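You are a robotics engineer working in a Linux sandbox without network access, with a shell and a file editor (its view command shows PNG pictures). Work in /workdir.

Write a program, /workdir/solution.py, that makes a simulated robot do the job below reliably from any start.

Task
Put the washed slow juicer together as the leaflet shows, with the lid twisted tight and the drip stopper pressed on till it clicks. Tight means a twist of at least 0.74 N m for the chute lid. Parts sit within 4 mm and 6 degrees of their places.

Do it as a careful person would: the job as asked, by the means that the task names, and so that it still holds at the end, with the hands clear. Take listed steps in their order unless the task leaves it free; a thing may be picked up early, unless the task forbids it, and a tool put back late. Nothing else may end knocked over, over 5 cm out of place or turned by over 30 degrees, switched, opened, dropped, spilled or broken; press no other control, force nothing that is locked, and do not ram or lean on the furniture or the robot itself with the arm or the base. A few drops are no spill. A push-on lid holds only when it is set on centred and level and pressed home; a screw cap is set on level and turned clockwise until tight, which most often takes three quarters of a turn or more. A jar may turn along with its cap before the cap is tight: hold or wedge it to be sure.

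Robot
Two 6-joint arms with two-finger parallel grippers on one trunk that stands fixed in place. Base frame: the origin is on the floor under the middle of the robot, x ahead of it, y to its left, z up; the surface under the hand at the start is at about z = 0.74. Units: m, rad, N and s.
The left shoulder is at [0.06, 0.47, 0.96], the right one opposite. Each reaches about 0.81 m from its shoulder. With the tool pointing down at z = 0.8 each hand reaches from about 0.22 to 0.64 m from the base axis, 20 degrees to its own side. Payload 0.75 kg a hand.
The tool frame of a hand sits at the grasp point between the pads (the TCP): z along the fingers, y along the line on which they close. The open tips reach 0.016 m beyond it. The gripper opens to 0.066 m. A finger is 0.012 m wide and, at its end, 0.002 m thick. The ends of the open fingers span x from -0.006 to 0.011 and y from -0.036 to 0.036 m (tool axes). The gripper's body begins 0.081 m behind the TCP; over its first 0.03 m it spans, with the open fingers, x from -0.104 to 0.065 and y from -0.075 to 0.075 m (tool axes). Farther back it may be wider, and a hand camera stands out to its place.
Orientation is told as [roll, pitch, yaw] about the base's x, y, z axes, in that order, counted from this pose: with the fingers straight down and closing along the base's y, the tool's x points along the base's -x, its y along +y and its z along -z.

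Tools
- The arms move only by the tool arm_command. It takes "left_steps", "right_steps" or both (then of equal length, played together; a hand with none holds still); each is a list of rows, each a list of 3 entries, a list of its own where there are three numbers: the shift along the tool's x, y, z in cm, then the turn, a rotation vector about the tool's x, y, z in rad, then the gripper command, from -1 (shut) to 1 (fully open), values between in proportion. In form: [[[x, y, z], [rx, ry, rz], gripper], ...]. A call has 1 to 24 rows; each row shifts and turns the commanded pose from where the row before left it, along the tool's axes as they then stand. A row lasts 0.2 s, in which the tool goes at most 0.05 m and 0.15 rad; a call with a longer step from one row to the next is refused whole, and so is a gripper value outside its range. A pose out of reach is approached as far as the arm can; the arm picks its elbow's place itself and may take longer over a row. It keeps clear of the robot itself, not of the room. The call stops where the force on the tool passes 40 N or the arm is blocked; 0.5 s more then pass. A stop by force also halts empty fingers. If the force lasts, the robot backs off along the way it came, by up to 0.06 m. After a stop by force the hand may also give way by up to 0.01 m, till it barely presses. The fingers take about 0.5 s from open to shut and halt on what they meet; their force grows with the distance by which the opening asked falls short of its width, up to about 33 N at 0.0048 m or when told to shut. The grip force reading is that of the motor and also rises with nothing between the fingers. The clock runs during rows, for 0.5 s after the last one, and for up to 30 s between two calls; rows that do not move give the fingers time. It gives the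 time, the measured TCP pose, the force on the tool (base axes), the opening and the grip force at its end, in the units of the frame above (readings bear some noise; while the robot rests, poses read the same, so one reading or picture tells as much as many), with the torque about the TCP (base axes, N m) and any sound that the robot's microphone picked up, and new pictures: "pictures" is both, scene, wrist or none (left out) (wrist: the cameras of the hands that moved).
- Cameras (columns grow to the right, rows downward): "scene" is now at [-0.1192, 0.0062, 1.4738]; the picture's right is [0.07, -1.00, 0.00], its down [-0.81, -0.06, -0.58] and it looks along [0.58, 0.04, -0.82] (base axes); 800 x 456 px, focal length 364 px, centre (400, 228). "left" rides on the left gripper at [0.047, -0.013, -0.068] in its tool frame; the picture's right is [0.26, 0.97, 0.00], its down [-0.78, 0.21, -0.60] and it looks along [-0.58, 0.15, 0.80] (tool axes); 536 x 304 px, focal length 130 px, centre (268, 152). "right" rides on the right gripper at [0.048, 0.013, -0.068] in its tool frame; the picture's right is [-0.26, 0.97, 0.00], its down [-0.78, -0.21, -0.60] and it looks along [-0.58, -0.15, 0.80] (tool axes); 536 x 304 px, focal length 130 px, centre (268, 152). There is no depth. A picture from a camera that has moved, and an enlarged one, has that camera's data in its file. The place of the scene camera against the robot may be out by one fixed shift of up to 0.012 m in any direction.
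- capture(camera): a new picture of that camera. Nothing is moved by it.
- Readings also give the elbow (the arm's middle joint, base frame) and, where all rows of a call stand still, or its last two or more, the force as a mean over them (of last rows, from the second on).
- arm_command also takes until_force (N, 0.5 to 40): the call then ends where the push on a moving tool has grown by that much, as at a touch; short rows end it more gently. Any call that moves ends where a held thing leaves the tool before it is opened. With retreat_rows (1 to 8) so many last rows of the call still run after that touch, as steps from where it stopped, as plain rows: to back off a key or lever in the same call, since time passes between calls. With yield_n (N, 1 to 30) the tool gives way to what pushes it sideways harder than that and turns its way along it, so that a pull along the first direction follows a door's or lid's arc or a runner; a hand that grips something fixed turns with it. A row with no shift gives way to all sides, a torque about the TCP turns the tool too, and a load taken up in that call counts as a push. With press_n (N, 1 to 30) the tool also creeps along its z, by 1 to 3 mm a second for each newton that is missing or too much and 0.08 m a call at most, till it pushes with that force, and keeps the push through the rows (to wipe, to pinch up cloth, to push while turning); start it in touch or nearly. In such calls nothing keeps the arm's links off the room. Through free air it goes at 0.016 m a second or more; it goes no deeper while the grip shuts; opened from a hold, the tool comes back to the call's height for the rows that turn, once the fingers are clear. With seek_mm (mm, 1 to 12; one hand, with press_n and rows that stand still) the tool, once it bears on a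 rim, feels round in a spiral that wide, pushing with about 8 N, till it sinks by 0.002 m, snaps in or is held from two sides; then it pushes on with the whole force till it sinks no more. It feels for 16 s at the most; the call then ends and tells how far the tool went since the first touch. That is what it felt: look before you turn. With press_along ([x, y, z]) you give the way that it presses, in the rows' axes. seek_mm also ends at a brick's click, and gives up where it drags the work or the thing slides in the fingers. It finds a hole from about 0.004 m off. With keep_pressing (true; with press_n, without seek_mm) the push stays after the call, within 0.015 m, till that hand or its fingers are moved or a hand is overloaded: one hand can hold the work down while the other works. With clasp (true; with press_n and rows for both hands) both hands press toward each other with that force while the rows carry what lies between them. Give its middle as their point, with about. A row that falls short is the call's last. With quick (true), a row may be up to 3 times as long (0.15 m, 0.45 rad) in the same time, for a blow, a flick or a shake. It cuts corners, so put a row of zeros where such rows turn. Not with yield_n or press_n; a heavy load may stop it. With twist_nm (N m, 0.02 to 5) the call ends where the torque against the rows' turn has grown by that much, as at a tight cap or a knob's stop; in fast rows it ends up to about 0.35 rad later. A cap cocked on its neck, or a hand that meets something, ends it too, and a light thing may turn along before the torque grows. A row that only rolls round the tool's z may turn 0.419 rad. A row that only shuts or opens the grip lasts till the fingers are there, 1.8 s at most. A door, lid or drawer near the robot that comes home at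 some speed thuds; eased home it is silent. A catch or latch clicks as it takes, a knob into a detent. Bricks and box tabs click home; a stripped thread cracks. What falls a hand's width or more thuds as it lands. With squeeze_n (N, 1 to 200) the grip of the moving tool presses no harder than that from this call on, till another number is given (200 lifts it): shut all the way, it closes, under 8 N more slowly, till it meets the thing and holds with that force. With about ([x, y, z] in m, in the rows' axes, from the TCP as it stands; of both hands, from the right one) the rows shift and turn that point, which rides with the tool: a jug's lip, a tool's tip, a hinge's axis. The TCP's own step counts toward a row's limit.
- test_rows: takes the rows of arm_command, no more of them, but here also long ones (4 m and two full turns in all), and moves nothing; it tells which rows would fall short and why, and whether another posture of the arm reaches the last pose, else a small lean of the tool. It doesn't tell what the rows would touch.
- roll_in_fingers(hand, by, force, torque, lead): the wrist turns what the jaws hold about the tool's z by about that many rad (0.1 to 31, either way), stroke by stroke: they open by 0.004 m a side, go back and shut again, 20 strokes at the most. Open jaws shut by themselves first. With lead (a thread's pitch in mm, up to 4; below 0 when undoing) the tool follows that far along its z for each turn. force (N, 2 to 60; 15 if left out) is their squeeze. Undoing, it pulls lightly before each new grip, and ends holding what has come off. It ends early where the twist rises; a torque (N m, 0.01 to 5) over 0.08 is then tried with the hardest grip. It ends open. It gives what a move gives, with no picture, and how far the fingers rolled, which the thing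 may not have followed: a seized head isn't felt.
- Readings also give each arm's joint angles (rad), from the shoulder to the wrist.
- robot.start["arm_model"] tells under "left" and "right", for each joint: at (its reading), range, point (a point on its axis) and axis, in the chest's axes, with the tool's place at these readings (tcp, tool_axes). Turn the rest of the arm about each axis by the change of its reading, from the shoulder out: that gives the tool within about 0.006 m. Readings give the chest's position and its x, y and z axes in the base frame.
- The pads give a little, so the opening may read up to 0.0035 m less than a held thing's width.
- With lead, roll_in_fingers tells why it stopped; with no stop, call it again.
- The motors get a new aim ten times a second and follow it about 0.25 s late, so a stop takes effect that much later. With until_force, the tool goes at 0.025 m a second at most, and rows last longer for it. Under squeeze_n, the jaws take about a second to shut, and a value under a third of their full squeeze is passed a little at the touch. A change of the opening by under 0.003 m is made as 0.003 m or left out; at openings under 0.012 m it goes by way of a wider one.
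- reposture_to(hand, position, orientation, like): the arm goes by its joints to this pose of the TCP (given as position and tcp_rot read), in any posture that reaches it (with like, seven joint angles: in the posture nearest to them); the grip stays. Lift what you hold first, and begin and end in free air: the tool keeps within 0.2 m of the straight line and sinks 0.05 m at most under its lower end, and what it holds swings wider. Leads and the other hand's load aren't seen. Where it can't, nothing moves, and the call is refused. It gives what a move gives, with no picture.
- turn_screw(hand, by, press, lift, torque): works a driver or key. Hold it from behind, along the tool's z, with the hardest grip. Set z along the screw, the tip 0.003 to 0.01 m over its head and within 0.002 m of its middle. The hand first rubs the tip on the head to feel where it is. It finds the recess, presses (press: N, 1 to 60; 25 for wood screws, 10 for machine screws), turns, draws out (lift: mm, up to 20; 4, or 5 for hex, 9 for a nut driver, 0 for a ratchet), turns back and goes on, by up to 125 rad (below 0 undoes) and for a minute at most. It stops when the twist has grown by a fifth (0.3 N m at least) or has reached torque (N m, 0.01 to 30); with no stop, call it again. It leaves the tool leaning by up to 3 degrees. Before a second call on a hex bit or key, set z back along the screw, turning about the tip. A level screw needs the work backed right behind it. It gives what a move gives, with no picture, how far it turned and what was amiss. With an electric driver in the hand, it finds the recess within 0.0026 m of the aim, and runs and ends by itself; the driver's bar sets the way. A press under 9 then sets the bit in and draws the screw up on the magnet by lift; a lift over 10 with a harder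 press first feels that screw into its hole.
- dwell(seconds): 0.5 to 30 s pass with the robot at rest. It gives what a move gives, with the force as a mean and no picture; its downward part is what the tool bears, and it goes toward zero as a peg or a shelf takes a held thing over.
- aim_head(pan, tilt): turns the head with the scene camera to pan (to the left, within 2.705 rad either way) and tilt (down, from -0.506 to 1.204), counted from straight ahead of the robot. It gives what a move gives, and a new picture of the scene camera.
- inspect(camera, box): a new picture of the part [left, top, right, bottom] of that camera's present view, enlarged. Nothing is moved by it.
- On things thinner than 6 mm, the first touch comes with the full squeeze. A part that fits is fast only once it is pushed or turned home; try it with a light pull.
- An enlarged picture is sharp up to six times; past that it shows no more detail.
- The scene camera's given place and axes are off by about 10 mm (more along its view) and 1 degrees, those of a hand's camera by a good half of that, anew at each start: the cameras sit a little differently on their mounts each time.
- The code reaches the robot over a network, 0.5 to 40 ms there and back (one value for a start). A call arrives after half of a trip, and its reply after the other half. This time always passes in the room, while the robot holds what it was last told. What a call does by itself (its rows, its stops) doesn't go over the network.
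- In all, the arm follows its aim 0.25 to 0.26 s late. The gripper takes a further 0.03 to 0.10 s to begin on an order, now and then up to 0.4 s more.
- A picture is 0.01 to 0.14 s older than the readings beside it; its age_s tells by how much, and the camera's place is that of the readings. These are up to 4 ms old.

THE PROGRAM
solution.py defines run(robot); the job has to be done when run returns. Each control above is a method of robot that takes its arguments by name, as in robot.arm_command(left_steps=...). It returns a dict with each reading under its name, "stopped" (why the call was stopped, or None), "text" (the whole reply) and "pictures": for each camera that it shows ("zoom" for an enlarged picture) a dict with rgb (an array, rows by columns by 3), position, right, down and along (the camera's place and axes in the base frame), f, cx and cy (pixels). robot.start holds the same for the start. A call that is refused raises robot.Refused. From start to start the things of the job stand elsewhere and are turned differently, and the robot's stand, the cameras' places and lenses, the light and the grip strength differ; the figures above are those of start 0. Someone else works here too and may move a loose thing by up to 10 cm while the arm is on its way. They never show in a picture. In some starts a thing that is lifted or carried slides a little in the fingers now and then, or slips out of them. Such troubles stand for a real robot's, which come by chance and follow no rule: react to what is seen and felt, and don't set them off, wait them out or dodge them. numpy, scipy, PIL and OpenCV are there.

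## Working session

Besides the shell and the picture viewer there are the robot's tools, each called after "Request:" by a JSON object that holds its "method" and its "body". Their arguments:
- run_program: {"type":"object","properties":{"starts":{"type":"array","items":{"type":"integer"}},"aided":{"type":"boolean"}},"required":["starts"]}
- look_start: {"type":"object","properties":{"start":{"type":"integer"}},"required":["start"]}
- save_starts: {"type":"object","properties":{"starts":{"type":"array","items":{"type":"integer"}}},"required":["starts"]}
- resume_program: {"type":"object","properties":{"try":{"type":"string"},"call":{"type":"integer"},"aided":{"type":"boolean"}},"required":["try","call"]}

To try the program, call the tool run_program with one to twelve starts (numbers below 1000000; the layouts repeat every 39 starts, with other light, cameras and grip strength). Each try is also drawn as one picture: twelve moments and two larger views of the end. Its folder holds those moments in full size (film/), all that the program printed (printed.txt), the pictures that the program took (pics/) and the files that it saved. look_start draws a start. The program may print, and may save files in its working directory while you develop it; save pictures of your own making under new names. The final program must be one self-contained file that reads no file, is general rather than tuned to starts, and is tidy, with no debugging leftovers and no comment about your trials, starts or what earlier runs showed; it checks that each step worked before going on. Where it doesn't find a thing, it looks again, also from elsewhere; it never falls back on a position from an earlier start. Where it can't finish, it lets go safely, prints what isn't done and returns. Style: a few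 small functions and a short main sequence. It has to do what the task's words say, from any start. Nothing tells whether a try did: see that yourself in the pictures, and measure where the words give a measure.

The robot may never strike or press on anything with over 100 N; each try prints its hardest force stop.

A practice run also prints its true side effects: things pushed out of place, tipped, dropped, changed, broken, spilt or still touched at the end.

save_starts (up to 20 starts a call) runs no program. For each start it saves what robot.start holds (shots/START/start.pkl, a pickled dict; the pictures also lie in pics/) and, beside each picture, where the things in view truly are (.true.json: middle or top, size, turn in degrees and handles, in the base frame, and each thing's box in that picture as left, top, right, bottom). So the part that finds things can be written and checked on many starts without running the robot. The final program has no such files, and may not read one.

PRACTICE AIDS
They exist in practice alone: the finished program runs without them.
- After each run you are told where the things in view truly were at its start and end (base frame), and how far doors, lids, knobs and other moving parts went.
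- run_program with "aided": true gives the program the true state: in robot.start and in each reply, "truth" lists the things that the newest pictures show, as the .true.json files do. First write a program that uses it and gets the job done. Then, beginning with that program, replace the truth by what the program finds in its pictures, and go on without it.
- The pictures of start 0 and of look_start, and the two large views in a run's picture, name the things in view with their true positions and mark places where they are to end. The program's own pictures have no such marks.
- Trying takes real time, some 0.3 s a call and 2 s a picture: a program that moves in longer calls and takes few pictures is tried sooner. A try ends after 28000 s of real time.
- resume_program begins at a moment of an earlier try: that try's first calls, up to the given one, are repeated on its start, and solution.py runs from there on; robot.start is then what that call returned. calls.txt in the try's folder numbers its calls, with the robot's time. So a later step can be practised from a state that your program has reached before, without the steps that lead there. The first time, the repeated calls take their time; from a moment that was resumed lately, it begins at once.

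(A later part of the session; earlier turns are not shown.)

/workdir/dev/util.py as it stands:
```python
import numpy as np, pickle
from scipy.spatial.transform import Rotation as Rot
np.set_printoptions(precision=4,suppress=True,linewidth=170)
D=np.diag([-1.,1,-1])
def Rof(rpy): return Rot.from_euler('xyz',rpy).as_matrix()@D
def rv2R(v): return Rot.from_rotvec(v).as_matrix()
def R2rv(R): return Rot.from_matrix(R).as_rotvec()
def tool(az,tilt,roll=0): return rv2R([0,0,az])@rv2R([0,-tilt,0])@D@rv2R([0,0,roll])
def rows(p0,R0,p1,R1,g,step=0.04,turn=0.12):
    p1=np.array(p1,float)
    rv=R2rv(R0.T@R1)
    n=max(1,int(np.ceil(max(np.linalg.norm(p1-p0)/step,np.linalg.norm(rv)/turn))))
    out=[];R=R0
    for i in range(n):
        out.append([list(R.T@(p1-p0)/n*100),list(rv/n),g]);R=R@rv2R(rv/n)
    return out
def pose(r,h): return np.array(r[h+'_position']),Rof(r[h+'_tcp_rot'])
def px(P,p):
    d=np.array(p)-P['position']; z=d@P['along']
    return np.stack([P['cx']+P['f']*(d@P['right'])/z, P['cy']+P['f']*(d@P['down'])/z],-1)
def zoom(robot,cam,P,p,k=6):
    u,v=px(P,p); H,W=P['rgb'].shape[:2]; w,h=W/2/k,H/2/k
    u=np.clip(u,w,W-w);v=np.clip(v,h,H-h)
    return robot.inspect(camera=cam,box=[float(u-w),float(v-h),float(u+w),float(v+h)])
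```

View /workdir/view/a.png

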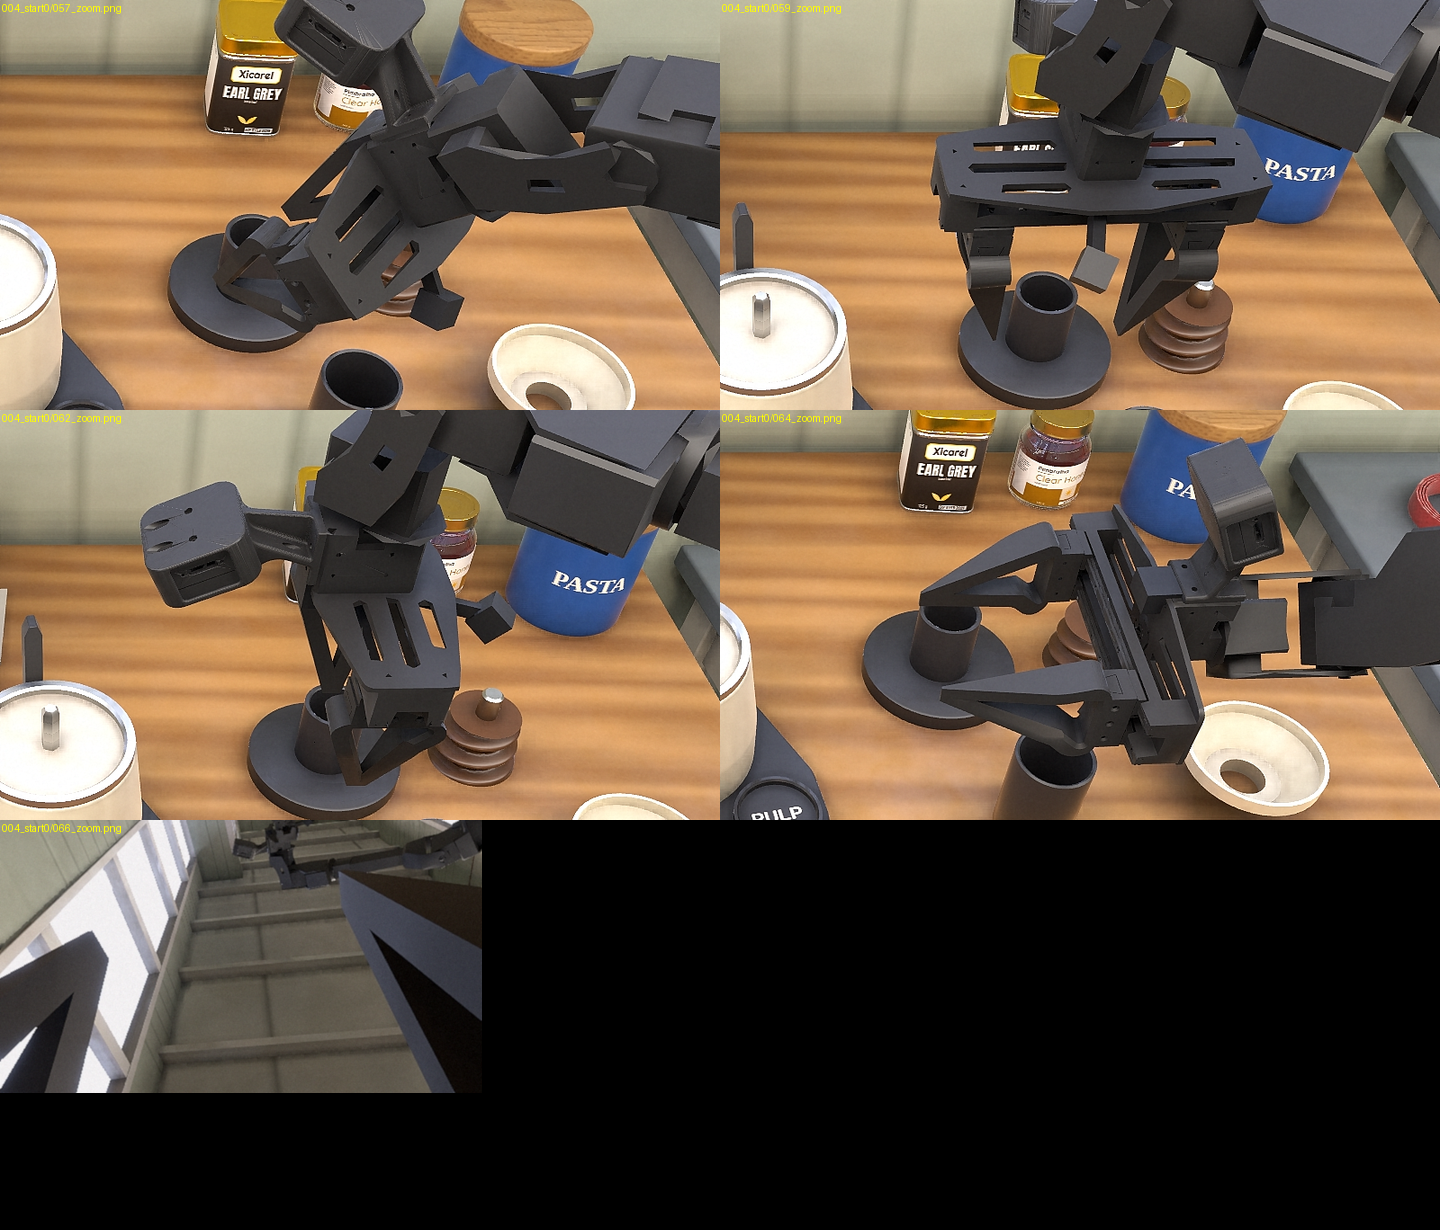

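```bash
cd /workdir; ls runs/004_start0/pics | head -8 | tr '\n' ' '; cat >> dev/util.py <<'EOF'
SIDE={'left':1,'right':-1}
def Rz(a): c,s=np.cos(a),np.sin(a); return np.array([[c,-s,0],[s,c,0],[0,0,1.]])
def Ry(a): c,s=np.cos(a),np.sin(a); return np.array([[c,0,s],[0,1.,0],[-s,0,c]])
UP=np.hypot(.06,.3); UA=np.arctan2(.06,.3); FORE=.3; HAND=.1997
def canon(h,q):
    q=np.array(q); s=-SIDE[h]
    return np.array([s*q[0],q[1],q[3],s*q[4],q[5],s*q[6]])
def fk(h,a,full=False):
    S=np.array([.06,.47*SIDE[h],.96]); R1=Rz(a[0]); R2=R1@Ry(a[1]); E=S+R2@[.06,0,.3]
    R3=R2@Ry(a[2]); W=E+R3[:,2]*FORE; R4=R3@Rz(a[3]); R5=R4@Ry(a[4]); R6=R5@Rz(a[5]); p=W+R6[:,2]*HAND
    if full:
        ax=np.array([R1[:,2],R2[:,1],R3[:,1],R4[:,2],R5[:,1],R6[:,2]]); pt=np.array([S,S,E,W,W,W])
        return p,R6,np.vstack([np.cross(ax,p-pt).T,ax.T])
    return p,R6
def ik(h,p,R,near=None):
    S=np.array([.06,.47*SIDE[h],.96]); w=p-HAND*R[:,2]-S; r=np.hypot(w[0],w[1]); d=np.linalg.norm(w)
    c=(d*d-UP*UP-FORE*FORE)/(2*UP*FORE)
    if abs(c)>1: return None
    b=np.arccos(c); a0=np.arctan2(w[1],w[0]); a1=np.arctan2(r,w[2])-np.arctan2(FORE*np.sin(b),UP+FORE*np.cos(b))-UA; a2=b+UA
    M=(Rz(a0)@Ry(a1+a2)).T@R
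    a4=np.arccos(np.clip(M[2,2],-1,1)); a3=np.arctan2(M[1,2],M[0,2]); a5=np.arctan2(M[2,1],-M[2,0])
    A=np.array([a0,a1,a2,a3,a4,a5]); B=A.copy(); B[4]*=-1; B[[3,5]]=(B[[3,5]]+2*np.pi)%(2*np.pi)-np.pi
    if near is not None and np.abs(B-near).sum()<np.abs(A-near).sum(): return B
    return A
EOF
cat > solution.py <<'EOF'
import sys,time; sys.path.insert(0,'/workdir/dev')
from util import *
def run(robot):
    r=robot.start; rng=np.random.default_rng(0); log=[]
    C={h:pose(r,h) for h in SIDE}
    def go(T,still=0):
        nonlocal r
        rs={h:rows(*C[h],*T[h],1) for h in T}; n=max(map(len,rs.values()))+still
        for h in rs: rs[h]+=[[[0,0,0],[0,0,0],1]]*(n-len(rs[h])); C[h]=T[h]
        t=time.time()
        r=robot.arm_command(**{h+'_steps':rs[h] for h in rs},pictures='none')
        log.append((dict(C),{k:v for k,v in r.items() if k!='pictures'},time.time()-t,still))
    for p,az,t in (([.42,.2,1.05],-.7,.8),([.45,.4,.95],-.2,.7),([.3,.3,.95],-.5,.1),([.55,.2,1.0],-.3,1.0)):
        A={h:ik(h,np.array(p)*[1,SIDE[h],1],tool(az*SIDE[h],t)) for h in SIDE}
        go({h:fk(h,A[h]) for h in SIDE})
        for i in range(40):
            sc=[.05,.05,.02,.006][i%4]
            for h in SIDE: A[h]=A[h]+(rng.normal(size=6)*sc*(1 if sc<.03 else .6))
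            if i%8==0:
                for h in SIDE: A[h]=ik(h,np.array(p)*[1,SIDE[h],1],tool(az*SIDE[h],t))
            go({h:fk(h,A[h]) for h in SIDE},still=[0,3][(i//4)%2])
    pickle.dump(log,open('log.pkl','wb'))
EOF
```

```text
000_left.json 000_left.png 000_right.json 000_right.png 000_scene.json 000_scene.png 055_scene.json 055_scene.png 
```

Request:
{"method": "run_program", "body": {"starts": [0,1]}}

```text
start 0: the program ran to its end; ended at 179 s after 164 calls; force stops 0; side effects: none; picture: runs/005_start0/film.png
truly, at the start (base frame, m): juicer motor base middle [0.466, 0.007, 0.831], turned -78.0 degrees; juice beaker middle [0.324, -0.361, 0.782], turned -112.0 degrees; pulp pot middle [0.418, -0.272, 0.782], turned -81.0 degrees; froth sieve middle [0.295, -0.214, 0.753], turned 96.0 degrees; juicer drum middle [0.489, 0.238, 0.78], turned -90.0 degrees; shaft seal middle [0.268, 0.168, 0.745], turned -39.0 degrees; wiper cage middle [0.455, 0.417, 0.773], turned -9.0 degrees; strainer basket middle [0.315, 0.44, 0.774], turned -11.0 degrees; juicer auger middle [0.591, -0.358, 0.778], turned 65.0 degrees; fruit hopper middle [0.454, -0.445, 0.763], turned -109.0 degrees; fruit pusher middle [0.286, 0.017, 0.786], turned 72.0 degrees; drip stopper middle [0.232, 0.099, 0.749], turned -14.0 degrees; chute lid middle [0.579, -0.225, 0.777], turned -93.0 degrees
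truly, at the end (base frame, m): juicer motor base middle [0.466, 0.007, 0.831], turned -78.0 degrees; juice beaker middle [0.324, -0.361, 0.782], turned -112.0 degrees; pulp pot middle [0.418, -0.272, 0.782], turned -81.0 degrees; froth sieve middle [0.295, -0.214, 0.753], turned 96.0 degrees; juicer drum middle [0.489, 0.238, 0.78], turned -90.0 degrees; shaft seal middle [0.268, 0.168, 0.745], turned -39.0 degrees; wiper cage middle [0.455, 0.417, 0.773], turned -9.0 degrees; strainer basket middle [0.315, 0.44, 0.774], turned -11.0 degrees; juicer auger middle [0.591, -0.358, 0.778], turned 65.0 degrees; fruit hopper middle [0.454, -0.445, 0.763], turned -109.0 degrees; fruit pusher middle [0.286, 0.017, 0.786], turned 72.0 degrees; drip stopper middle [0.232, 0.099, 0.749], turned -14.0 degrees; chute lid middle [0.579, -0.225, 0.777], turned -93.0 degrees; leaflet middle [0.733, 0.27, 0.873], turned -92.0 degrees; lid middle [0.835, -0.265, 0.847], turned -95.0 degrees; tea tin middle [0.835, -0.265, 0.796], turned -95.0 degrees

start 1: the program ran to its end; ended at 185 s after 164 calls; force stops 0; side effects: none; picture: runs/005_start1/film.png
truly, at the start (base frame, m): juicer motor base middle [0.482, -0.029, 0.831], turned -91.0 degrees; juice beaker middle [0.273, -0.187, 0.782], turned -79.0 degrees; pulp pot middle [0.242, -0.422, 0.782], turned -19.0 degrees; froth sieve middle [0.38, -0.241, 0.753], turned -28.0 degrees; juicer drum middle [0.495, 0.232, 0.78], turned -87.0 degrees; shaft seal middle [0.292, 0.245, 0.745], turned -19.0 degrees; wiper cage middle [0.495, 0.437, 0.773], turned 143.0 degrees; strainer basket middle [0.312, 0.344, 0.774], turned 179.0 degrees; juicer auger middle [0.547, -0.489, 0.778], turned -145.0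 degrees; fruit hopper middle [0.384, -0.526, 0.763], turned -167.0 degrees; fruit pusher middle [0.269, -0.339, 0.786], turned 10.0 degrees; drip stopper middle [0.275, 0.143, 0.749], turned -127.0 degrees; chute lid middle [0.662, -0.238, 0.777], turned -78.0 degrees
truly, at the end (base frame, m): juicer motor base middle [0.482, -0.029, 0.831], turned -91.0 degrees; juice beaker middle [0.273, -0.187, 0.782], turned -79.0 degrees; pulp pot middle [0.242, -0.422, 0.782], turned -19.0 degrees; froth sieve middle [0.38, -0.241, 0.753], turned -28.0 degrees; juicer drum middle [0.495, 0.232, 0.78], turned -87.0 degrees; shaft seal middle [0.292, 0.245, 0.745], turned -19.0 degrees; wiper cage middle [0.495, 0.437, 0.773], turned 143.0 degrees; strainer basket middle [0.312, 0.344, 0.774], turned 179.0 degrees; juicer auger middle [0.547, -0.489, 0.778], turned -145.0 degrees; fruit hopper middle [0.384, -0.526, 0.763], turned -167.0 degrees; fruit pusher middle [0.269, -0.339, 0.786], turned 10.0 degrees; drip stopper middle [0.275, 0.143, 0.749], turned -127.0 degrees; chute lid middle [0.662, -0.238, 0.777], turned -78.0 degrees; leaflet middle [0.778, 0.234, 0.873], turned -88.0 degrees; lid middle [0.835, -0.315, 0.847], turned -95.0 degrees; tea tin middle [0.835, -0.315, 0.796], turned -95.0 degrees
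```

```bash
cd /workdir; cat > dev/an1.py <<'EOF'
import sys; sys.path.insert(0,'dev')
from util import *
for run in ('005_start0','005_start1'):
  L=pickle.load(open(f'runs/{run}/log.pkl','rb'))
  print('call time',np.mean([l[2] for l in L]))
  for h in SIDE:
    Q=np.array([canon(h,l[1][h+'_joint angles']) for l in L]); Cq=np.array([ik(h,*l[0][h]) for l in L])
    Qp=np.array([ik(h,*pose(l[1],h)) for l in L])
    e=np.array([fk(h,q)[0]-pose(l[1],h)[0] for q,l in zip(Q,L)])*1000
    print(run,h,'fk err',e.mean(0),e.std(0),'q-ik',(Q-Qp).mean(0)*1000,(Q-Qp).std(0)*1000)
    E=(Cq-Qp)*1000; dC=np.diff(Cq,axis=0,prepend=Cq[:1])*1000
    st=np.array([l[3] for l in L])>0
    for j in range(6):
        s=''
        for seg in range(4):
            m=np.zeros(len(L),bool); m[seg*41+1:seg*41+41]=1
            a=E[m&(dC[:,j]>20),j]; b=E[m&(dC[:,j]<-20),j]
            s+=' | +%5.1f(%.1f) -%5.1f(%.1f)'%(a.mean(),a.std(),b.mean(),b.std())
        print('  j',j,s)
EOF
python3 dev/an1.py
```

```text
call time 1.466664244488972
005_start0 left fk err [ 0.3137 -0.1715  0.0373] [0.2483 0.2714 0.3961] q-ik [ 0.0023  1.3329 -1.9515 -0.7382  1.1403  1.4728] [0.7262 0.78   0.838  3.4608 1.3308 3.6973]
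  j 0  | + -1.7(2.7) - -8.3(1.7) | +  1.1(1.6) - -9.3(1.8) | +  3.9(1.2) - -7.0(1.4) | +  1.9(2.0) - -4.6(1.8)
  j 1  | + 10.8(1.3) - -8.0(2.5) | +  5.2(1.9) --11.7(1.7) | + 11.0(1.3) - -4.6(2.8) | +  7.8(1.9) --16.4(1.9)
  j 2  | +  0.5(3.7) --18.3(3.0) | + -0.6(3.0) --17.3(2.1) | +  2.2(1.4) --14.8(2.0) | +  3.0(3.9) --13.9(2.0)
  j 3  | + 29.4(5.7) - 20.7(6.5) | + 62.1(8.8) - 60.2(12.2) | + 14.6(3.1) -  9.0(0.5) | + 22.1(14.9) - 13.8(8.8)
  j 4  | +  3.4(4.8) - -0.4(2.5) | +  3.3(3.1) - -3.4(3.3) | +  5.7(1.5) -  1.6(2.7) | +  8.9(2.1) -  1.5(4.5)
  j 5  | +-15.9(10.8) --25.7(6.5) | +-53.7(6.8) --47.9(11.6) | + -1.5(3.6) --12.6(2.1) | +  3.1(5.5) --12.0(11.8)
005_start0 right fk err [0.3174 0.1953 0.0118] [0.2401 0.2916 0.3778] q-ik [ 0.1575  1.4343 -2.0512  0.6789  1.3596 -1.2731] [0.8755 0.7165 0.8812 3.6169 1.0875 3.9639]
  j 0  | +  7.3(1.7) - -2.9(1.6) | + 10.7(1.4) -  0.6(2.6) | +  8.6(3.4) - -3.3(2.8) | +  5.7(1.6) - -1.3(2.4)
  j 1  | +  9.5(2.7) - -9.3(2.7) | +  6.3(1.8) - -9.2(2.7) | + 12.0(0.9) - -1.6(1.9) | +  9.5(1.2) --13.7(2.1)
  j 2  | +  3.5(2.6) --13.0(2.9) | +  2.3(1.6) --11.5(1.7) | +  3.8(1.9) --12.4(1.0) | +  1.9(2.4) --10.3(2.3)
  j 3  | + -8.3(5.0) --11.5(4.3) | +-48.6(4.1) --50.2(10.3) | + -3.9(2.0) - -9.9(3.4) | +-22.3(12.0) --17.6(10.2)
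  j 4  | + -0.1(1.8) - -6.1(3.8) | + -0.5(2.0) - -6.4(3.3) | +  4.2(2.1) - -3.0(2.0) | +  5.1(5.0) -  1.5(3.9)
  j 5  | + 15.3(7.2) -  7.7(4.1) | + 47.2(14.4) - 44.6(8.0) | + 12.6(4.6) -  1.6(3.5) | + 22.4(10.1) - 10.2(11.1)
call time 1.4587354383817532
005_start1 left fk err [ 0.3285 -0.1743  0.0643] [0.2342 0.3074 0.3417] q-ik [ 0.0945  1.3329 -1.9997 -0.8008  1.1674  1.646 ] [0.827  0.7645 0.891  3.3579 1.1842 3.7368]
  j 0  | + -3.8(4.6) - -8.8(4.5) | + -4.3(3.7) - -5.9(3.8) | + -2.6(3.3) - -9.4(4.2) | +  0.6(2.9) - -2.5(2.3)
  j 1  | + 11.7(2.3) - -6.5(2.4) | +  9.9(4.6) - -8.6(3.2) | + 13.6(3.3) - -4.3(3.0) | +  9.2(3.7) --10.3(2.6)
  j 2  | + -0.5(3.9) --21.1(6.4) | + -3.7(3.7) --20.2(4.6) | +  2.8(2.4) --15.1(3.8) | +  0.6(2.9) --16.8(4.9)
  j 3  | + 33.7(8.3) - 17.5(8.2) | + 66.4(15.6) - 58.3(8.7) | + 16.3(3.4) - 13.2(1.8) | + 20.0(14.8) - 18.1(18.5)
  j 4  | +  1.6(3.2) - -2.0(4.5) | +  0.1(3.7) - -2.8(5.1) | +  3.9(3.7) -  1.9(2.0) | +  7.4(4.3) -  1.8(4.8)
  j 5  | +-20.7(4.7) --24.5(10.9) | +-37.9(7.7) --47.3(14.5) | + -4.3(4.4) --15.2(4.6) | + -6.8(22.7) - -7.2(8.2)
005_start1 right fk err [0.3148 0.1746 0.0257] [0.24   0.2823 0.3747] q-ik [ 0.0113  1.3474 -2.018   0.8799  1.2482 -1.7504] [0.8326 0.6775 0.8561 3.6857 1.1369 3.9588]
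  j 0  | +  4.5(2.6) - -4.3(2.3) | +  9.8(4.7) - -1.8(3.8) | +  4.1(4.7) - -5.6(3.1) | +  2.4(3.1) - -2.0(2.1)
  j 1  | +  5.5(3.1) --12.9(4.3) | +  7.5(2.6) - -7.0(4.4) | +  9.7(1.6) - -6.2(3.5) | +  6.1(3.5) --14.5(5.4)
  j 2  | +  8.0(4.6) --10.6(4.2) | +  4.1(3.9) --14.2(4.6) | +  8.7(3.7) --12.3(4.0) | +  4.7(4.3) --11.8(8.8)
  j 3  | +  2.3(4.5) -  0.2(4.8) | +-21.2(10.0) --24.7(13.0) | +  2.5(1.8) - -2.4(2.7) | +-13.6(17.4) --10.3(9.5)
  j 4  | + -4.5(4.9) - -7.2(3.8) | + -3.0(5.8) - -6.4(4.2) | + -2.3(4.6) - -2.6(3.1) | +  1.3(1.8) - -8.1(2.1)
  j 5  | +  2.0(7.3) - -0.4(10.5) | + 30.2(12.3) - 17.5(10.7) | +  5.2(4.2) - -2.8(5.7) | +  4.2(12.5) -  8.6(14.7)
```

```bash
cd /workdir; ls -l --time-style=full-iso runs/005_start0 runs/005_start1 | awk '{print $7,$9}'; cat > dev/an2.py <<'EOF'
import sys; sys.path.insert(0,'dev')
import util
from util import *
from scipy.optimize import least_squares
Ls=[pickle.load(open(f'runs/{run}/log.pkl','rb')) for run in ('005_start0','005_start1')]
def fk2(h,a,x):
    S=np.array([.06+x[4],.47*SIDE[h],.96+x[5]]); R1=Rz(a[0]); R2=R1@Ry(a[1]); E=S+R2@[x[0],0,x[1]]
    R3=R2@Ry(a[2]); W=E+R3[:,2]*x[2]; R6=R3@Rz(a[3])@Ry(a[4])@Rz(a[5]); return W+R6[:,2]*x[3],R6
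def res(x):
    return np.concatenate([(fk2(h,canon(h,l[1][h+'_joint angles']),x)[0]-pose(l[1],h)[0])*1000 for L in Ls for l in L[::2] for h in SIDE])
o=least_squares(res,[.06,.3,.3,.1997,0,0]);print(o.x*1000,o.fun.std())
print(np.mean([R2rv(fk2(h,canon(h,l[1][h+'_joint angles']),o.x)[1].T@pose(l[1],h)[1]) for L in Ls for l in L for h in SIDE],0))
q=np.array([l[1]['left_joint angles'] for l in Ls[0]]); print(np.unique(q[:,1])[:30])
# relation between wrench reading and command offset
for L,st in zip(Ls,(0,1)):
  s0=pickle.load(open(f'shots/{st}/start.pkl','rb'))
  for h in SIDE:
    p0,R0=pose(s0,h)
    Q=np.array([ik(h,*pose(l[1],h)) for l in L])
    T=np.array([fk(h,q,True)[2].T@np.r_[l[1][h+'_contact_force'],l[1][h+'_moment']] for q,l in zip(Q,L)])
    def E(x):
        G=rv2R(x[3:6]); return np.array([ik(h,p0+x[:3]+G@(l[0][h][0]-p0),G@l[0][h][1]) for l in L])-Q
    def res(x): return ((E(x)-T*x[6:12]*1e-3)*[1,1,1,.3,.3,.3]).ravel()*1000
    o=least_squares(res,np.r_[np.zeros(6),-np.ones(6)*3]); print(h,o.x[:6]*1000,s0[h+'_tcp_rot'],'mrad/Nm',o.x[6:],o.fun.reshape(-1,6).std(0))
    e=E(o.x)*1000; dC=np.diff(e/1000+Q,axis=0,prepend=Q[:1])*1000
    for j in range(6):
        s=''
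        for seg in range(4):
            m=np.zeros(len(L),bool); m[seg*41+1:seg*41+41]=1
            a=e[m&(dC[:,j]>20),j]; b=e[m&(dC[:,j]<-20),j]
            s+=' | %5.1f(%.1f) %5.1f(%.1f)'%(a.mean(),a.std(),b.mean(),b.std())
        if st==0 or j<3: print('  j',j,s)
EOF
python3 dev/an2.py
```

```text
 
 
00:00:00.000000000 calls.txt
10:28:33.722055943 film
00:00:00.000000000 film.png
10:28:16.730056109 log.pkl
10:24:12.566058482 pics
10:24:12.254058485 printed.txt
10:24:10.974070556 solution.py
 
 
 
00:00:00.000000000 calls.txt
10:28:32.278055957 film
00:00:00.000000000 film.png
10:28:15.378056122 log.pkl
10:24:12.660164118 pics
10:24:12.416529444 printed.txt
10:24:11.047598031 solution.py
[ 59.6151 299.883  299.9563 199.7873  -0.0108   0.1832] 0.2912627105299204
[-0.0001 -0.0008  0.    ]
[-0.244 -0.239 -0.234 -0.227 -0.225 -0.223 -0.218 -0.213 -0.211 -0.209 -0.206 -0.204 -0.199 -0.197 -0.195 -0.194 -0.185 -0.183 -0.178 -0.176 -0.175 -0.168 -0.164 -0.161
 -0.159 -0.157 -0.155 -0.154 -0.152 -0.15 ]
left [ -1.9361   0.2291   3.0282 -13.7197   7.8421  -2.5607] [0.019, 0.011, -0.005] mrad/Nm [ -4.5681  -6.1011  -4.1797  -8.0314  -0.4587 -26.1279] [4.2085 6.6028 3.5621 3.3026 1.3728 2.9308]
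  j 0  |   3.5(2.5)  -3.5(1.6) |   4.0(1.6)  -6.5(2.0) |   7.4(1.1)  -4.0(1.1) |   2.2(2.0)  -4.2(1.3)
  j 1  |   7.3(0.9) -11.8(2.5) |   7.8(1.7)  -9.9(1.3) |   7.1(1.1)  -8.8(2.9) |   5.0(1.6) -19.4(2.0)
  j 2  |   6.3(3.6) -12.6(3.2) |   5.9(3.0) -10.7(2.1) |   7.3(1.5)  -9.7(2.0) |   9.0(3.8)  -7.7(2.0)
  j 3  |  -5.7(4.7) -13.8(6.7) |   8.3(9.0)   9.3(11.3) |  -3.5(2.8)  -9.7(0.3) |   4.8(14.3)  -4.1(8.3)
  j 4  |   2.0(4.7)  -1.8(2.1) |   1.2(2.9)  -5.5(3.5) |   2.2(1.3)  -1.6(2.7) |  -1.4(2.0)  -8.6(4.5)
  j 5  |   8.6(9.8)  -0.7(5.6) |  -5.4(13.5)  -2.6(13.5) |  11.7(3.3)   0.2(1.9) |   7.7(7.4)  -5.3(10.6)
right [-1.2301 -0.9285  1.5515  8.6692  3.4474  3.5021] [-0.016, 0.014, 0.002] mrad/Nm [ -6.2803  -6.1572  -4.0024 -14.9941  -1.0757 -16.9562] [4.3823 5.7994 3.4066 3.7918 1.2861 3.5808]
  j 0  |   3.8(1.1)  -6.4(2.1) |   7.0(1.4)  -3.5(2.4) |   5.0(3.3)  -6.7(2.9) |   4.8(2.1)  -2.3(2.1)
  j 1  |   4.9(2.6) -14.3(2.6) |   7.2(1.3)  -8.3(2.7) |   7.6(1.0)  -6.6(2.0) |   5.3(1.1) -17.9(1.8)
  j 2  |   7.1(2.6)  -9.3(2.9) |   4.9(1.7)  -8.8(1.7) |   7.3(1.9)  -9.0(1.0) |   6.1(2.4)  -6.0(2.3)
  j 3  |  15.6(5.4)  10.9(3.7) |  -8.9(6.5) -12.1(11.8) |   7.1(2.2)   1.0(3.7) |  -9.2(11.2)  -5.0(9.3)
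  j 4  |   0.3(1.9)  -5.7(3.7) |  -0.4(2.0)  -6.6(3.3) |   2.9(2.2)  -4.2(2.3) |  -2.5(4.9)  -6.1(4.0)
  j 5  |  -4.2(7.1) -14.5(6.1) |  10.4(12.4)   5.9(9.5) |   1.0(4.8)  -9.8(3.6) |  14.7(9.8)   2.8(10.8)
left [ -1.812    0.671    3.8502 -14.9746   9.1643  -0.0697] [0.021, 0.01, -0.005] mrad/Nm [ -3.4282  -6.2701  -4.4424 -19.6117   0.5329  -6.5993] [4.8903 7.0093 5.1232 4.0801 1.6574 3.921 ]
  j 0  |   2.7(4.0)  -2.4(4.5) |   0.7(3.6)  -0.7(3.7) |   2.1(3.1)  -5.3(3.7) |   2.4(2.5)  -0.6(2.0)
  j 1  |   6.2(2.6) -12.3(2.4) |  10.4(4.3)  -9.1(2.7) |   7.6(3.1) -10.6(3.2) |   4.5(3.2) -15.3(2.9)
  j 2  |   7.4(3.8) -13.3(6.2) |   5.7(3.7) -10.8(4.7) |   9.8(2.5)  -8.0(3.8) |   9.5(2.9)  -7.7(4.7)
right [-0.7072 -0.2117  0.5016  3.595   3.0486  2.1267] [-0.012, 0.016, 0.002] mrad/Nm [ -5.4649  -5.0583  -4.1249 -29.3131  -2.1188   4.8188] [4.6621 6.3697 5.2592 4.0028 1.4542 4.0293]
  j 0  |   3.9(2.6)  -5.0(2.4) |   9.1(4.7)  -2.8(3.7) |   3.4(4.5)  -6.1(3.2) |   2.9(3.2)  -1.6(2.0)
  j 1  |   3.1(3.2) -15.4(4.3) |   6.8(2.4)  -7.5(4.5) |   7.1(1.6)  -8.9(3.6) |   3.7(3.5) -16.6(5.1)
  j 2  |   9.1(4.5)  -9.5(4.2) |   4.9(3.8) -12.9(4.7) |   9.9(3.6) -11.4(4.0) |   6.8(4.3)  -9.6(8.9)
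```

```bash
cd /workdir; df -h . | tail -1; sed -i 's/UP=np.hypot(.06,.3); UA=np.arctan2(.06,.3); FORE=.3; HAND=.1997/UP=np.hypot(.05955,.3); UA=np.arctan2(.05955,.3); FORE=.3; HAND=.1998/; s/\[.06,0,.3\]/[.05955,0,.3]/' dev/util.py
cat >> dev/util.py <<'EOF'
class Rec:
    def __init__(s,robot):
        s.robot=robot; s.r=robot.start; s.C={h:pose(s.r,h) for h in SIDE}; s.log=[]; s.g={h:1 for h in SIDE}
        s.truth={t['name']:t for t in s.r.get('truth',[])}
    def note(s,r):
        for t in r.get('truth',[]): s.truth[t['name']]=t
        if 'left_position' in r: s.r=r
        return r
    def go(s,h,p,R,g=None,step=.04,**k):
        if g is not None: s.g[h]=g
        rs=rows(*s.C[h],p,R,s.g[h],step); s.C[h]=(np.array(p,float),R)
        for i in range(0,len(rs),24): s.note(s.robot.arm_command(**{h+'_steps':rs[i:i+24]},**k))
        if s.r['stopped']: print('STOP',h,p,s.r['stopped'])
    def shot(s,cam,p=None,k=1,tag=''):
        if k==1: P=s.note(s.robot.capture(camera=cam))['pictures'][cam]
        else:
            if cam=='scene': P0=s.scene
            else:
                q,R=pose(s.r,cam); y=-SIDE[cam]; P0=dict(position=q+R@[.047,.013*y,-.068],right=R@[-.26*y,.97,0],down=R@[-.78,-.21*y,-.6],along=R@[-.58,-.15*y,.8],f=130.,cx=268,cy=152,rgb=np.zeros((304,536)))
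            P=s.note(zoom(s.robot,cam,P0,p,k))['pictures']['zoom']
        s.log.append(dict(P,cam=cam,tag=tag,r={a:b for a,b in s.r.items() if a not in('pictures','text','truth')},truth=dict(s.truth)))
        return P
    def head(s,pan,tilt): s.scene=s.note(s.robot.aim_head(pan=pan,tilt=tilt))['pictures']['scene']
    def save(s): pickle.dump(s.log,open('log.pkl','wb'))
EOF
cat > solution.py <<'EOF'
import sys,time; sys.path.insert(0,'/workdir/dev')
from util import *
def run(robot):
    s=Rec(robot)
    park=lambda h: s.go(h,[.25,.55*SIDE[h],1.1],tool(0,0))
    for h in SIDE: park(h)
    s.head(0,.9); s.shot('scene',tag='all')
    T={n:t for n,t in s.truth.items() if n not in('lid','leaflet','tea tin')}
    for n,t in T.items(): s.shot('scene',t['centre'],6 if 'base' not in n else 3.5,n)
    B=np.array(T['juicer motor base']['centre'])
    s.shot('scene',B+[.03,0,.06],6,'top'); s.shot('scene',B+[-.08,0,-.08],6,'seats')
    for h in SIDE:
        S=np.array([.06,.47*SIDE[h],0])
        for n,t in T.items():
            c=np.array(t['centre'])
            if (c[1]>0)!=(h=='left') and 'base' not in n: continue
            az=np.arctan2(*(c-S)[1::-1]); top=t['foot_top_z'][1]
            for tilt,daz in ((.1,0),(.6,.5),(.6,-.5)):
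                R=tool(az+daz,tilt); p=np.r_[c[:2],max(top+.035,.86)]+Rz(az+daz)@[0.0 if tilt<.3 else -.05,0,0]
                a=ik(h,p,R)
                if a is None or a[2]<.45 or a[1]<-1: 
                    if tilt<.3: continue
                    R=tool(az+daz*.4,.85); a=ik(h,p,R)
                    if a is None or a[2]<.4 or a[1]<-1: continue
                q=s.C[h][0]
                if np.linalg.norm(q-p)>.09:
                    s.go(h,np.r_[q[:2],max(q[2],.97)],s.C[h][1]); s.go(h,np.r_[p[:2],max(p[2],.97)],R)
                s.go(h,p,R); s.go(h,p,R)
                s.shot(h,tag=n); s.shot(h,c,2 if max(t['size'])>.04 else 4,n)
        q=s.C[h][0]; s.go(h,np.r_[q[:2],1.0],s.C[h][1])
        p=np.array([.35,.3*SIDE[h],1.05]); s.go(h,p,tool(-.3*SIDE[h],.7))
        for g in (1,0,-.7):
            s.go(h,p,s.C[h][1],g); s.go(h,p,s.C[h][1],g); s.shot(h,tag='finger'); s.shot(h,pose(s.r,h)[0],2,'finger')
        s.g[h]=1
        for az,t in ((0,0),(1.57,0),(-1.2,0),(0,1.0),(-1.57*SIDE[h],1.57)):
            s.go(h,[.3,.2*SIDE[h],1.05],tool(az,t)); q,R=pose(s.r,h); s.shot('scene',q-.07*R[:,2],3,'hand '+h)
        park(h)
    s.save()
EOF
```

```text
/dev/vda        252G  1.4G   80G   2% /
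```

Request:
{"method": "run_program", "body": {"starts": [0,9,13], "aided": true}}

```text
start 0: the program ran to its end; ended at 211 s after 255 calls; force stops 0; side effects: none; picture: runs/006_start0/film.png
truly, at the start (base frame, m): juicer motor base middle [0.466, 0.007, 0.831], turned -78.0 degrees; juice beaker middle [0.324, -0.361, 0.782], turned -112.0 degrees; pulp pot middle [0.418, -0.272, 0.782], turned -81.0 degrees; froth sieve middle [0.295, -0.214, 0.753], turned 96.0 degrees; juicer drum middle [0.489, 0.238, 0.78], turned -90.0 degrees; shaft seal middle [0.268, 0.168, 0.745], turned -39.0 degrees; wiper cage middle [0.455, 0.417, 0.773], turned -9.0 degrees; strainer basket middle [0.315, 0.44, 0.774], turned -11.0 degrees; juicer auger middle [0.591, -0.358, 0.778], turned 65.0 degrees; fruit hopper middle [0.454, -0.445, 0.763], turned -109.0 degrees; fruit pusher middle [0.286, 0.017, 0.786], turned 72.0 degrees; drip stopper middle [0.232, 0.099, 0.749], turned -14.0 degrees; chute lid middle [0.579, -0.225, 0.777], turned -93.0 degrees
truly, at the end (base frame, m): juicer motor base middle [0.466, 0.007, 0.831], turned -78.0 degrees; juice beaker middle [0.324, -0.361, 0.782], turned -112.0 degrees; pulp pot middle [0.418, -0.272, 0.782], turned -81.0 degrees; froth sieve middle [0.295, -0.214, 0.753], turned 96.0 degrees; juicer drum middle [0.432, 0.268, 0.78], turned -90.0 degrees; shaft seal middle [0.268, 0.168, 0.745], turned -39.0 degrees; wiper cage middle [0.455, 0.417, 0.773], turned -9.0 degrees; strainer basket middle [0.315, 0.44, 0.774], turned -11.0 degrees; juicer auger middle [0.591, -0.358, 0.778], turned 65.0 degrees; fruit hopper middle [0.454, -0.445, 0.763], turned -109.0 degrees; fruit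 pusher middle [0.286, 0.017, 0.786], turned 72.0 degrees; drip stopper middle [0.232, 0.099, 0.749], turned -14.0 degrees; chute lid middle [0.579, -0.225, 0.777], turned -93.0 degrees

start 9: the program ran to its end; ended at 205 s after 257 calls; force stops 0; side effects: none; picture: runs/006_start9/film.png
truly, at the start (base frame, m): juicer motor base middle [0.507, 0.006, 0.831], turned -95.0 degrees; juice beaker middle [0.411, -0.159, 0.782], turned -92.0 degrees; pulp pot middle [0.353, -0.33, 0.782], turned -73.0 degrees; froth sieve middle [0.309, -0.132, 0.753], turned -130.0 degrees; juicer drum middle [0.455, 0.236, 0.78], turned -82.0 degrees; shaft seal middle [0.308, 0.125, 0.745], turned -105.0 degrees; wiper cage middle [0.578, 0.507, 0.773], turned 56.0 degrees; strainer basket middle [0.378, 0.483, 0.774], turned -7.0 degrees; juicer auger middle [0.635, -0.416, 0.778], turned -80.0 degrees; fruit hopper middle [0.503, -0.504, 0.763], turned -51.0 degrees; fruit pusher middle [0.376, -0.232, 0.786], turned -1.0 degrees; drip stopper middle [0.275, 0.323, 0.749], turned 0.0 degrees; chute lid middle [0.576, -0.252, 0.777], turned 157.0 degrees
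truly, at the end (base frame, m): juicer motor base middle [0.507, 0.006, 0.831], turned -95.0 degrees; juice beaker middle [0.411, -0.159, 0.782], turned -92.0 degrees; pulp pot middle [0.353, -0.33, 0.782], turned -73.0 degrees; froth sieve middle [0.309, -0.132, 0.753], turned -130.0 degrees; juicer drum middle [0.455, 0.236, 0.78], turned -82.0 degrees; shaft seal middle [0.308, 0.125, 0.745], turned -105.0 degrees; wiper cage middle [0.578, 0.507, 0.773], turned 56.0 degrees; strainer basket middle [0.378, 0.483, 0.774], turned -7.0 degrees; juicer auger middle [0.635, -0.416, 0.778], turned -80.0 degrees; fruit hopper middle [0.503, -0.504, 0.763], turned -51.0 degrees; fruit pusher middle [0.376, -0.232, 0.786], turned -1.0 degrees; drip stopper middle [0.275, 0.323, 0.749], turned 0.0 degrees; chute lid middle [0.576, -0.252, 0.777], turned 157.0 degrees
STOP right [0.3, -0.2, 1.05] stopped in row 3 (right hand): the arm was blocked (arm near the robot's body); the commanded pose is now the measured one

start 13: the program ran to its end; ended at 197 s after 257 calls; force stops 3, the hardest at 63 N; side effects: none; picture: runs/006_start13/film.png
truly, at the start (base frame, m): juicer motor base middle [0.418, -0.002, 0.831], turned -94.0 degrees; juice beaker middle [0.341, -0.248, 0.782], turned 0.0 degrees; pulp pot middle [0.252, -0.421, 0.782], turned -171.0 degrees; froth sieve middle [0.253, -0.199, 0.753], turned -82.0 degrees; juicer drum middle [0.508, 0.248, 0.78], turned -73.0 degrees; shaft seal middle [0.228, 0.321, 0.745], turned -65.0 degrees; wiper cage middle [0.533, 0.434, 0.773], turned -107.0 degrees; strainer basket middle [0.377, 0.495, 0.774], turned 121.0 degrees; juicer auger middle [0.592, -0.431, 0.778], turned 107.0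 degrees; fruit hopper middle [0.433, -0.421, 0.763], turned -43.0 degrees; fruit pusher middle [0.238, -0.294, 0.786], turned -24.0 degrees; drip stopper middle [0.358, 0.313, 0.749], turned -160.0 degrees; chute lid middle [0.482, -0.237, 0.777], turned 108.0 degrees
truly, at the end (base frame, m): juicer motor base middle [0.418, -0.002, 0.831], turned -94.0 degrees; juice beaker middle [0.341, -0.248, 0.782], turned 0.0 degrees; pulp pot middle [0.245, -0.461, 0.782], turned 176.0 degrees; froth sieve middle [0.253, -0.199, 0.753], turned -82.0 degrees; juicer drum middle [0.508, 0.248, 0.78], turned -73.0 degrees; shaft seal middle [0.228, 0.321, 0.745], turned -65.0 degrees; wiper cage middle [0.533, 0.434, 0.773], turned -107.0 degrees; strainer basket middle [0.377, 0.495, 0.774], turned 121.0 degrees; juicer auger middle [0.592, -0.431, 0.778], turned 107.0 degrees; fruit hopper middle [0.433, -0.421, 0.763], turned -43.0 degrees; fruit pusher middle [0.238, -0.294, 0.786], turned -24.0 degrees; drip stopper middle [0.358, 0.313, 0.749], turned -160.0 degrees; chute lid middle [0.482, -0.237, 0.777], turned 108.0 degrees
STOP right [ 0.238 -0.294  0.867] stopped in row 3 (right hand): the force on the tool passed its limit at 63 N (the readings are from after the stop); the commanded pose is now the measured one
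STOP right [ 0.2237 -0.3419  0.867 ] stopped in row 6 (right hand): the force on the tool passed its limit at 53 N (the readings are from after the stop); the commanded pose is now the measured one
STOP right [ 0.482 -0.237  0.86 ] stopped in row 3 (right hand): the force on the tool passed its limit at 52 N (the readings are from after the stop); the commanded pose is now the measured one
STOP right [0.3, -0.2, 1.05] stopped in row 3 (right hand): the arm was blocked (arm near the robot's body); the commanded pose is now the measured one
```

```bash
cd /workdir; cat > dev/show.py <<'EOF'
import sys,pickle; sys.path.insert(0,'dev')
from util import *
from PIL import Image, ImageDraw
def sheet(ims,out,cols,labels=None,scale=1.):
    ims=[Image.fromarray(i) for i in ims]; ims=[i.resize((int(i.width*scale),int(i.height*scale)),Image.LANCZOS) for i in ims]
    w=max(i.width for i in ims);h=max(i.height for i in ims)
    M=Image.new('RGB',(w*cols,h*((len(ims)+cols-1)//cols)))
    for k,i in enumerate(ims):
        if labels: ImageDraw.Draw(i).text((2,2),str(labels[k]),fill=(255,255,0))
        M.paste(i,((k%cols)*w,(k//cols)*h))
    M.save(out)
EOF
python3 - <<'EOF'
import sys; sys.path.insert(0,'dev')
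from show import *
L=pickle.load(open('runs/006_start9/log.pkl','rb'))
print([(i,l['cam'][0],l['tag'].split()[-1],int(l['f'])) for i,l in enumerate(L) if l['f']>140 and l['cam']!='scene'])
I=[i for i,l in enumerate(L) if l['cam']!='scene' and l['f']>140 and l['tag'].split()[-1] in('base','drum','cage','basket','hopper')][:12]
sheet([L[i]['rgb'] for i in I],'view/a.png',3,I)
EOF
```

```text
[(17, 'l', 'base', 260), (19, 'l', 'base', 260), (21, 'l', 'drum', 260), (23, 'l', 'drum', 260), (25, 'l', 'drum', 260), (27, 'l', 'seal', 520), (29, 'l', 'seal', 520), (31, 'l', 'seal', 520), (33, 'l', 'cage', 260), (35, 'l', 'cage', 260), (37, 'l', 'cage', 260), (39, 'l', 'basket', 260), (41, 'l', 'basket', 260), (43, 'l', 'basket', 260), (45, 'l', 'stopper', 520), (47, 'l', 'stopper', 520), (49, 'l', 'stopper', 520), (51, 'l', 'finger', 260), (53, 'l', 'finger', 260), (55, 'l', 'finger', 260), (62, 'r', 'base', 260), (64, 'r', 'base', 260), (66, 'r', 'beaker', 260), (68, 'r', 'beaker', 260), (70, 'r', 'beaker', 260), (72, 'r', 'pot', 260), (74, 'r', 'pot', 260), (76, 'r', 'pot', 260), (78, 'r', 'sieve', 260), (80, 'r', 'sieve', 260), (82, 'r', 'sieve', 260), (84, 'r', 'auger', 260), (86, 'r', 'auger', 260), (88, 'r', 'auger', 260), (90, 'r', 'hopper', 260), (92, 'r', 'hopper', 260), (94, 'r', 'hopper', 260), (96, 'r', 'pusher', 260), (98, 'r', 'pusher', 260), (100, 'r', 'pusher', 260), (102, 'r', 'lid', 260), (104, 'r', 'lid', 260), (106, 'r', 'lid', 260), (108, 'r', 'finger', 260), (110, 'r', 'finger', 260), (112, 'r', 'finger', 260)]
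```

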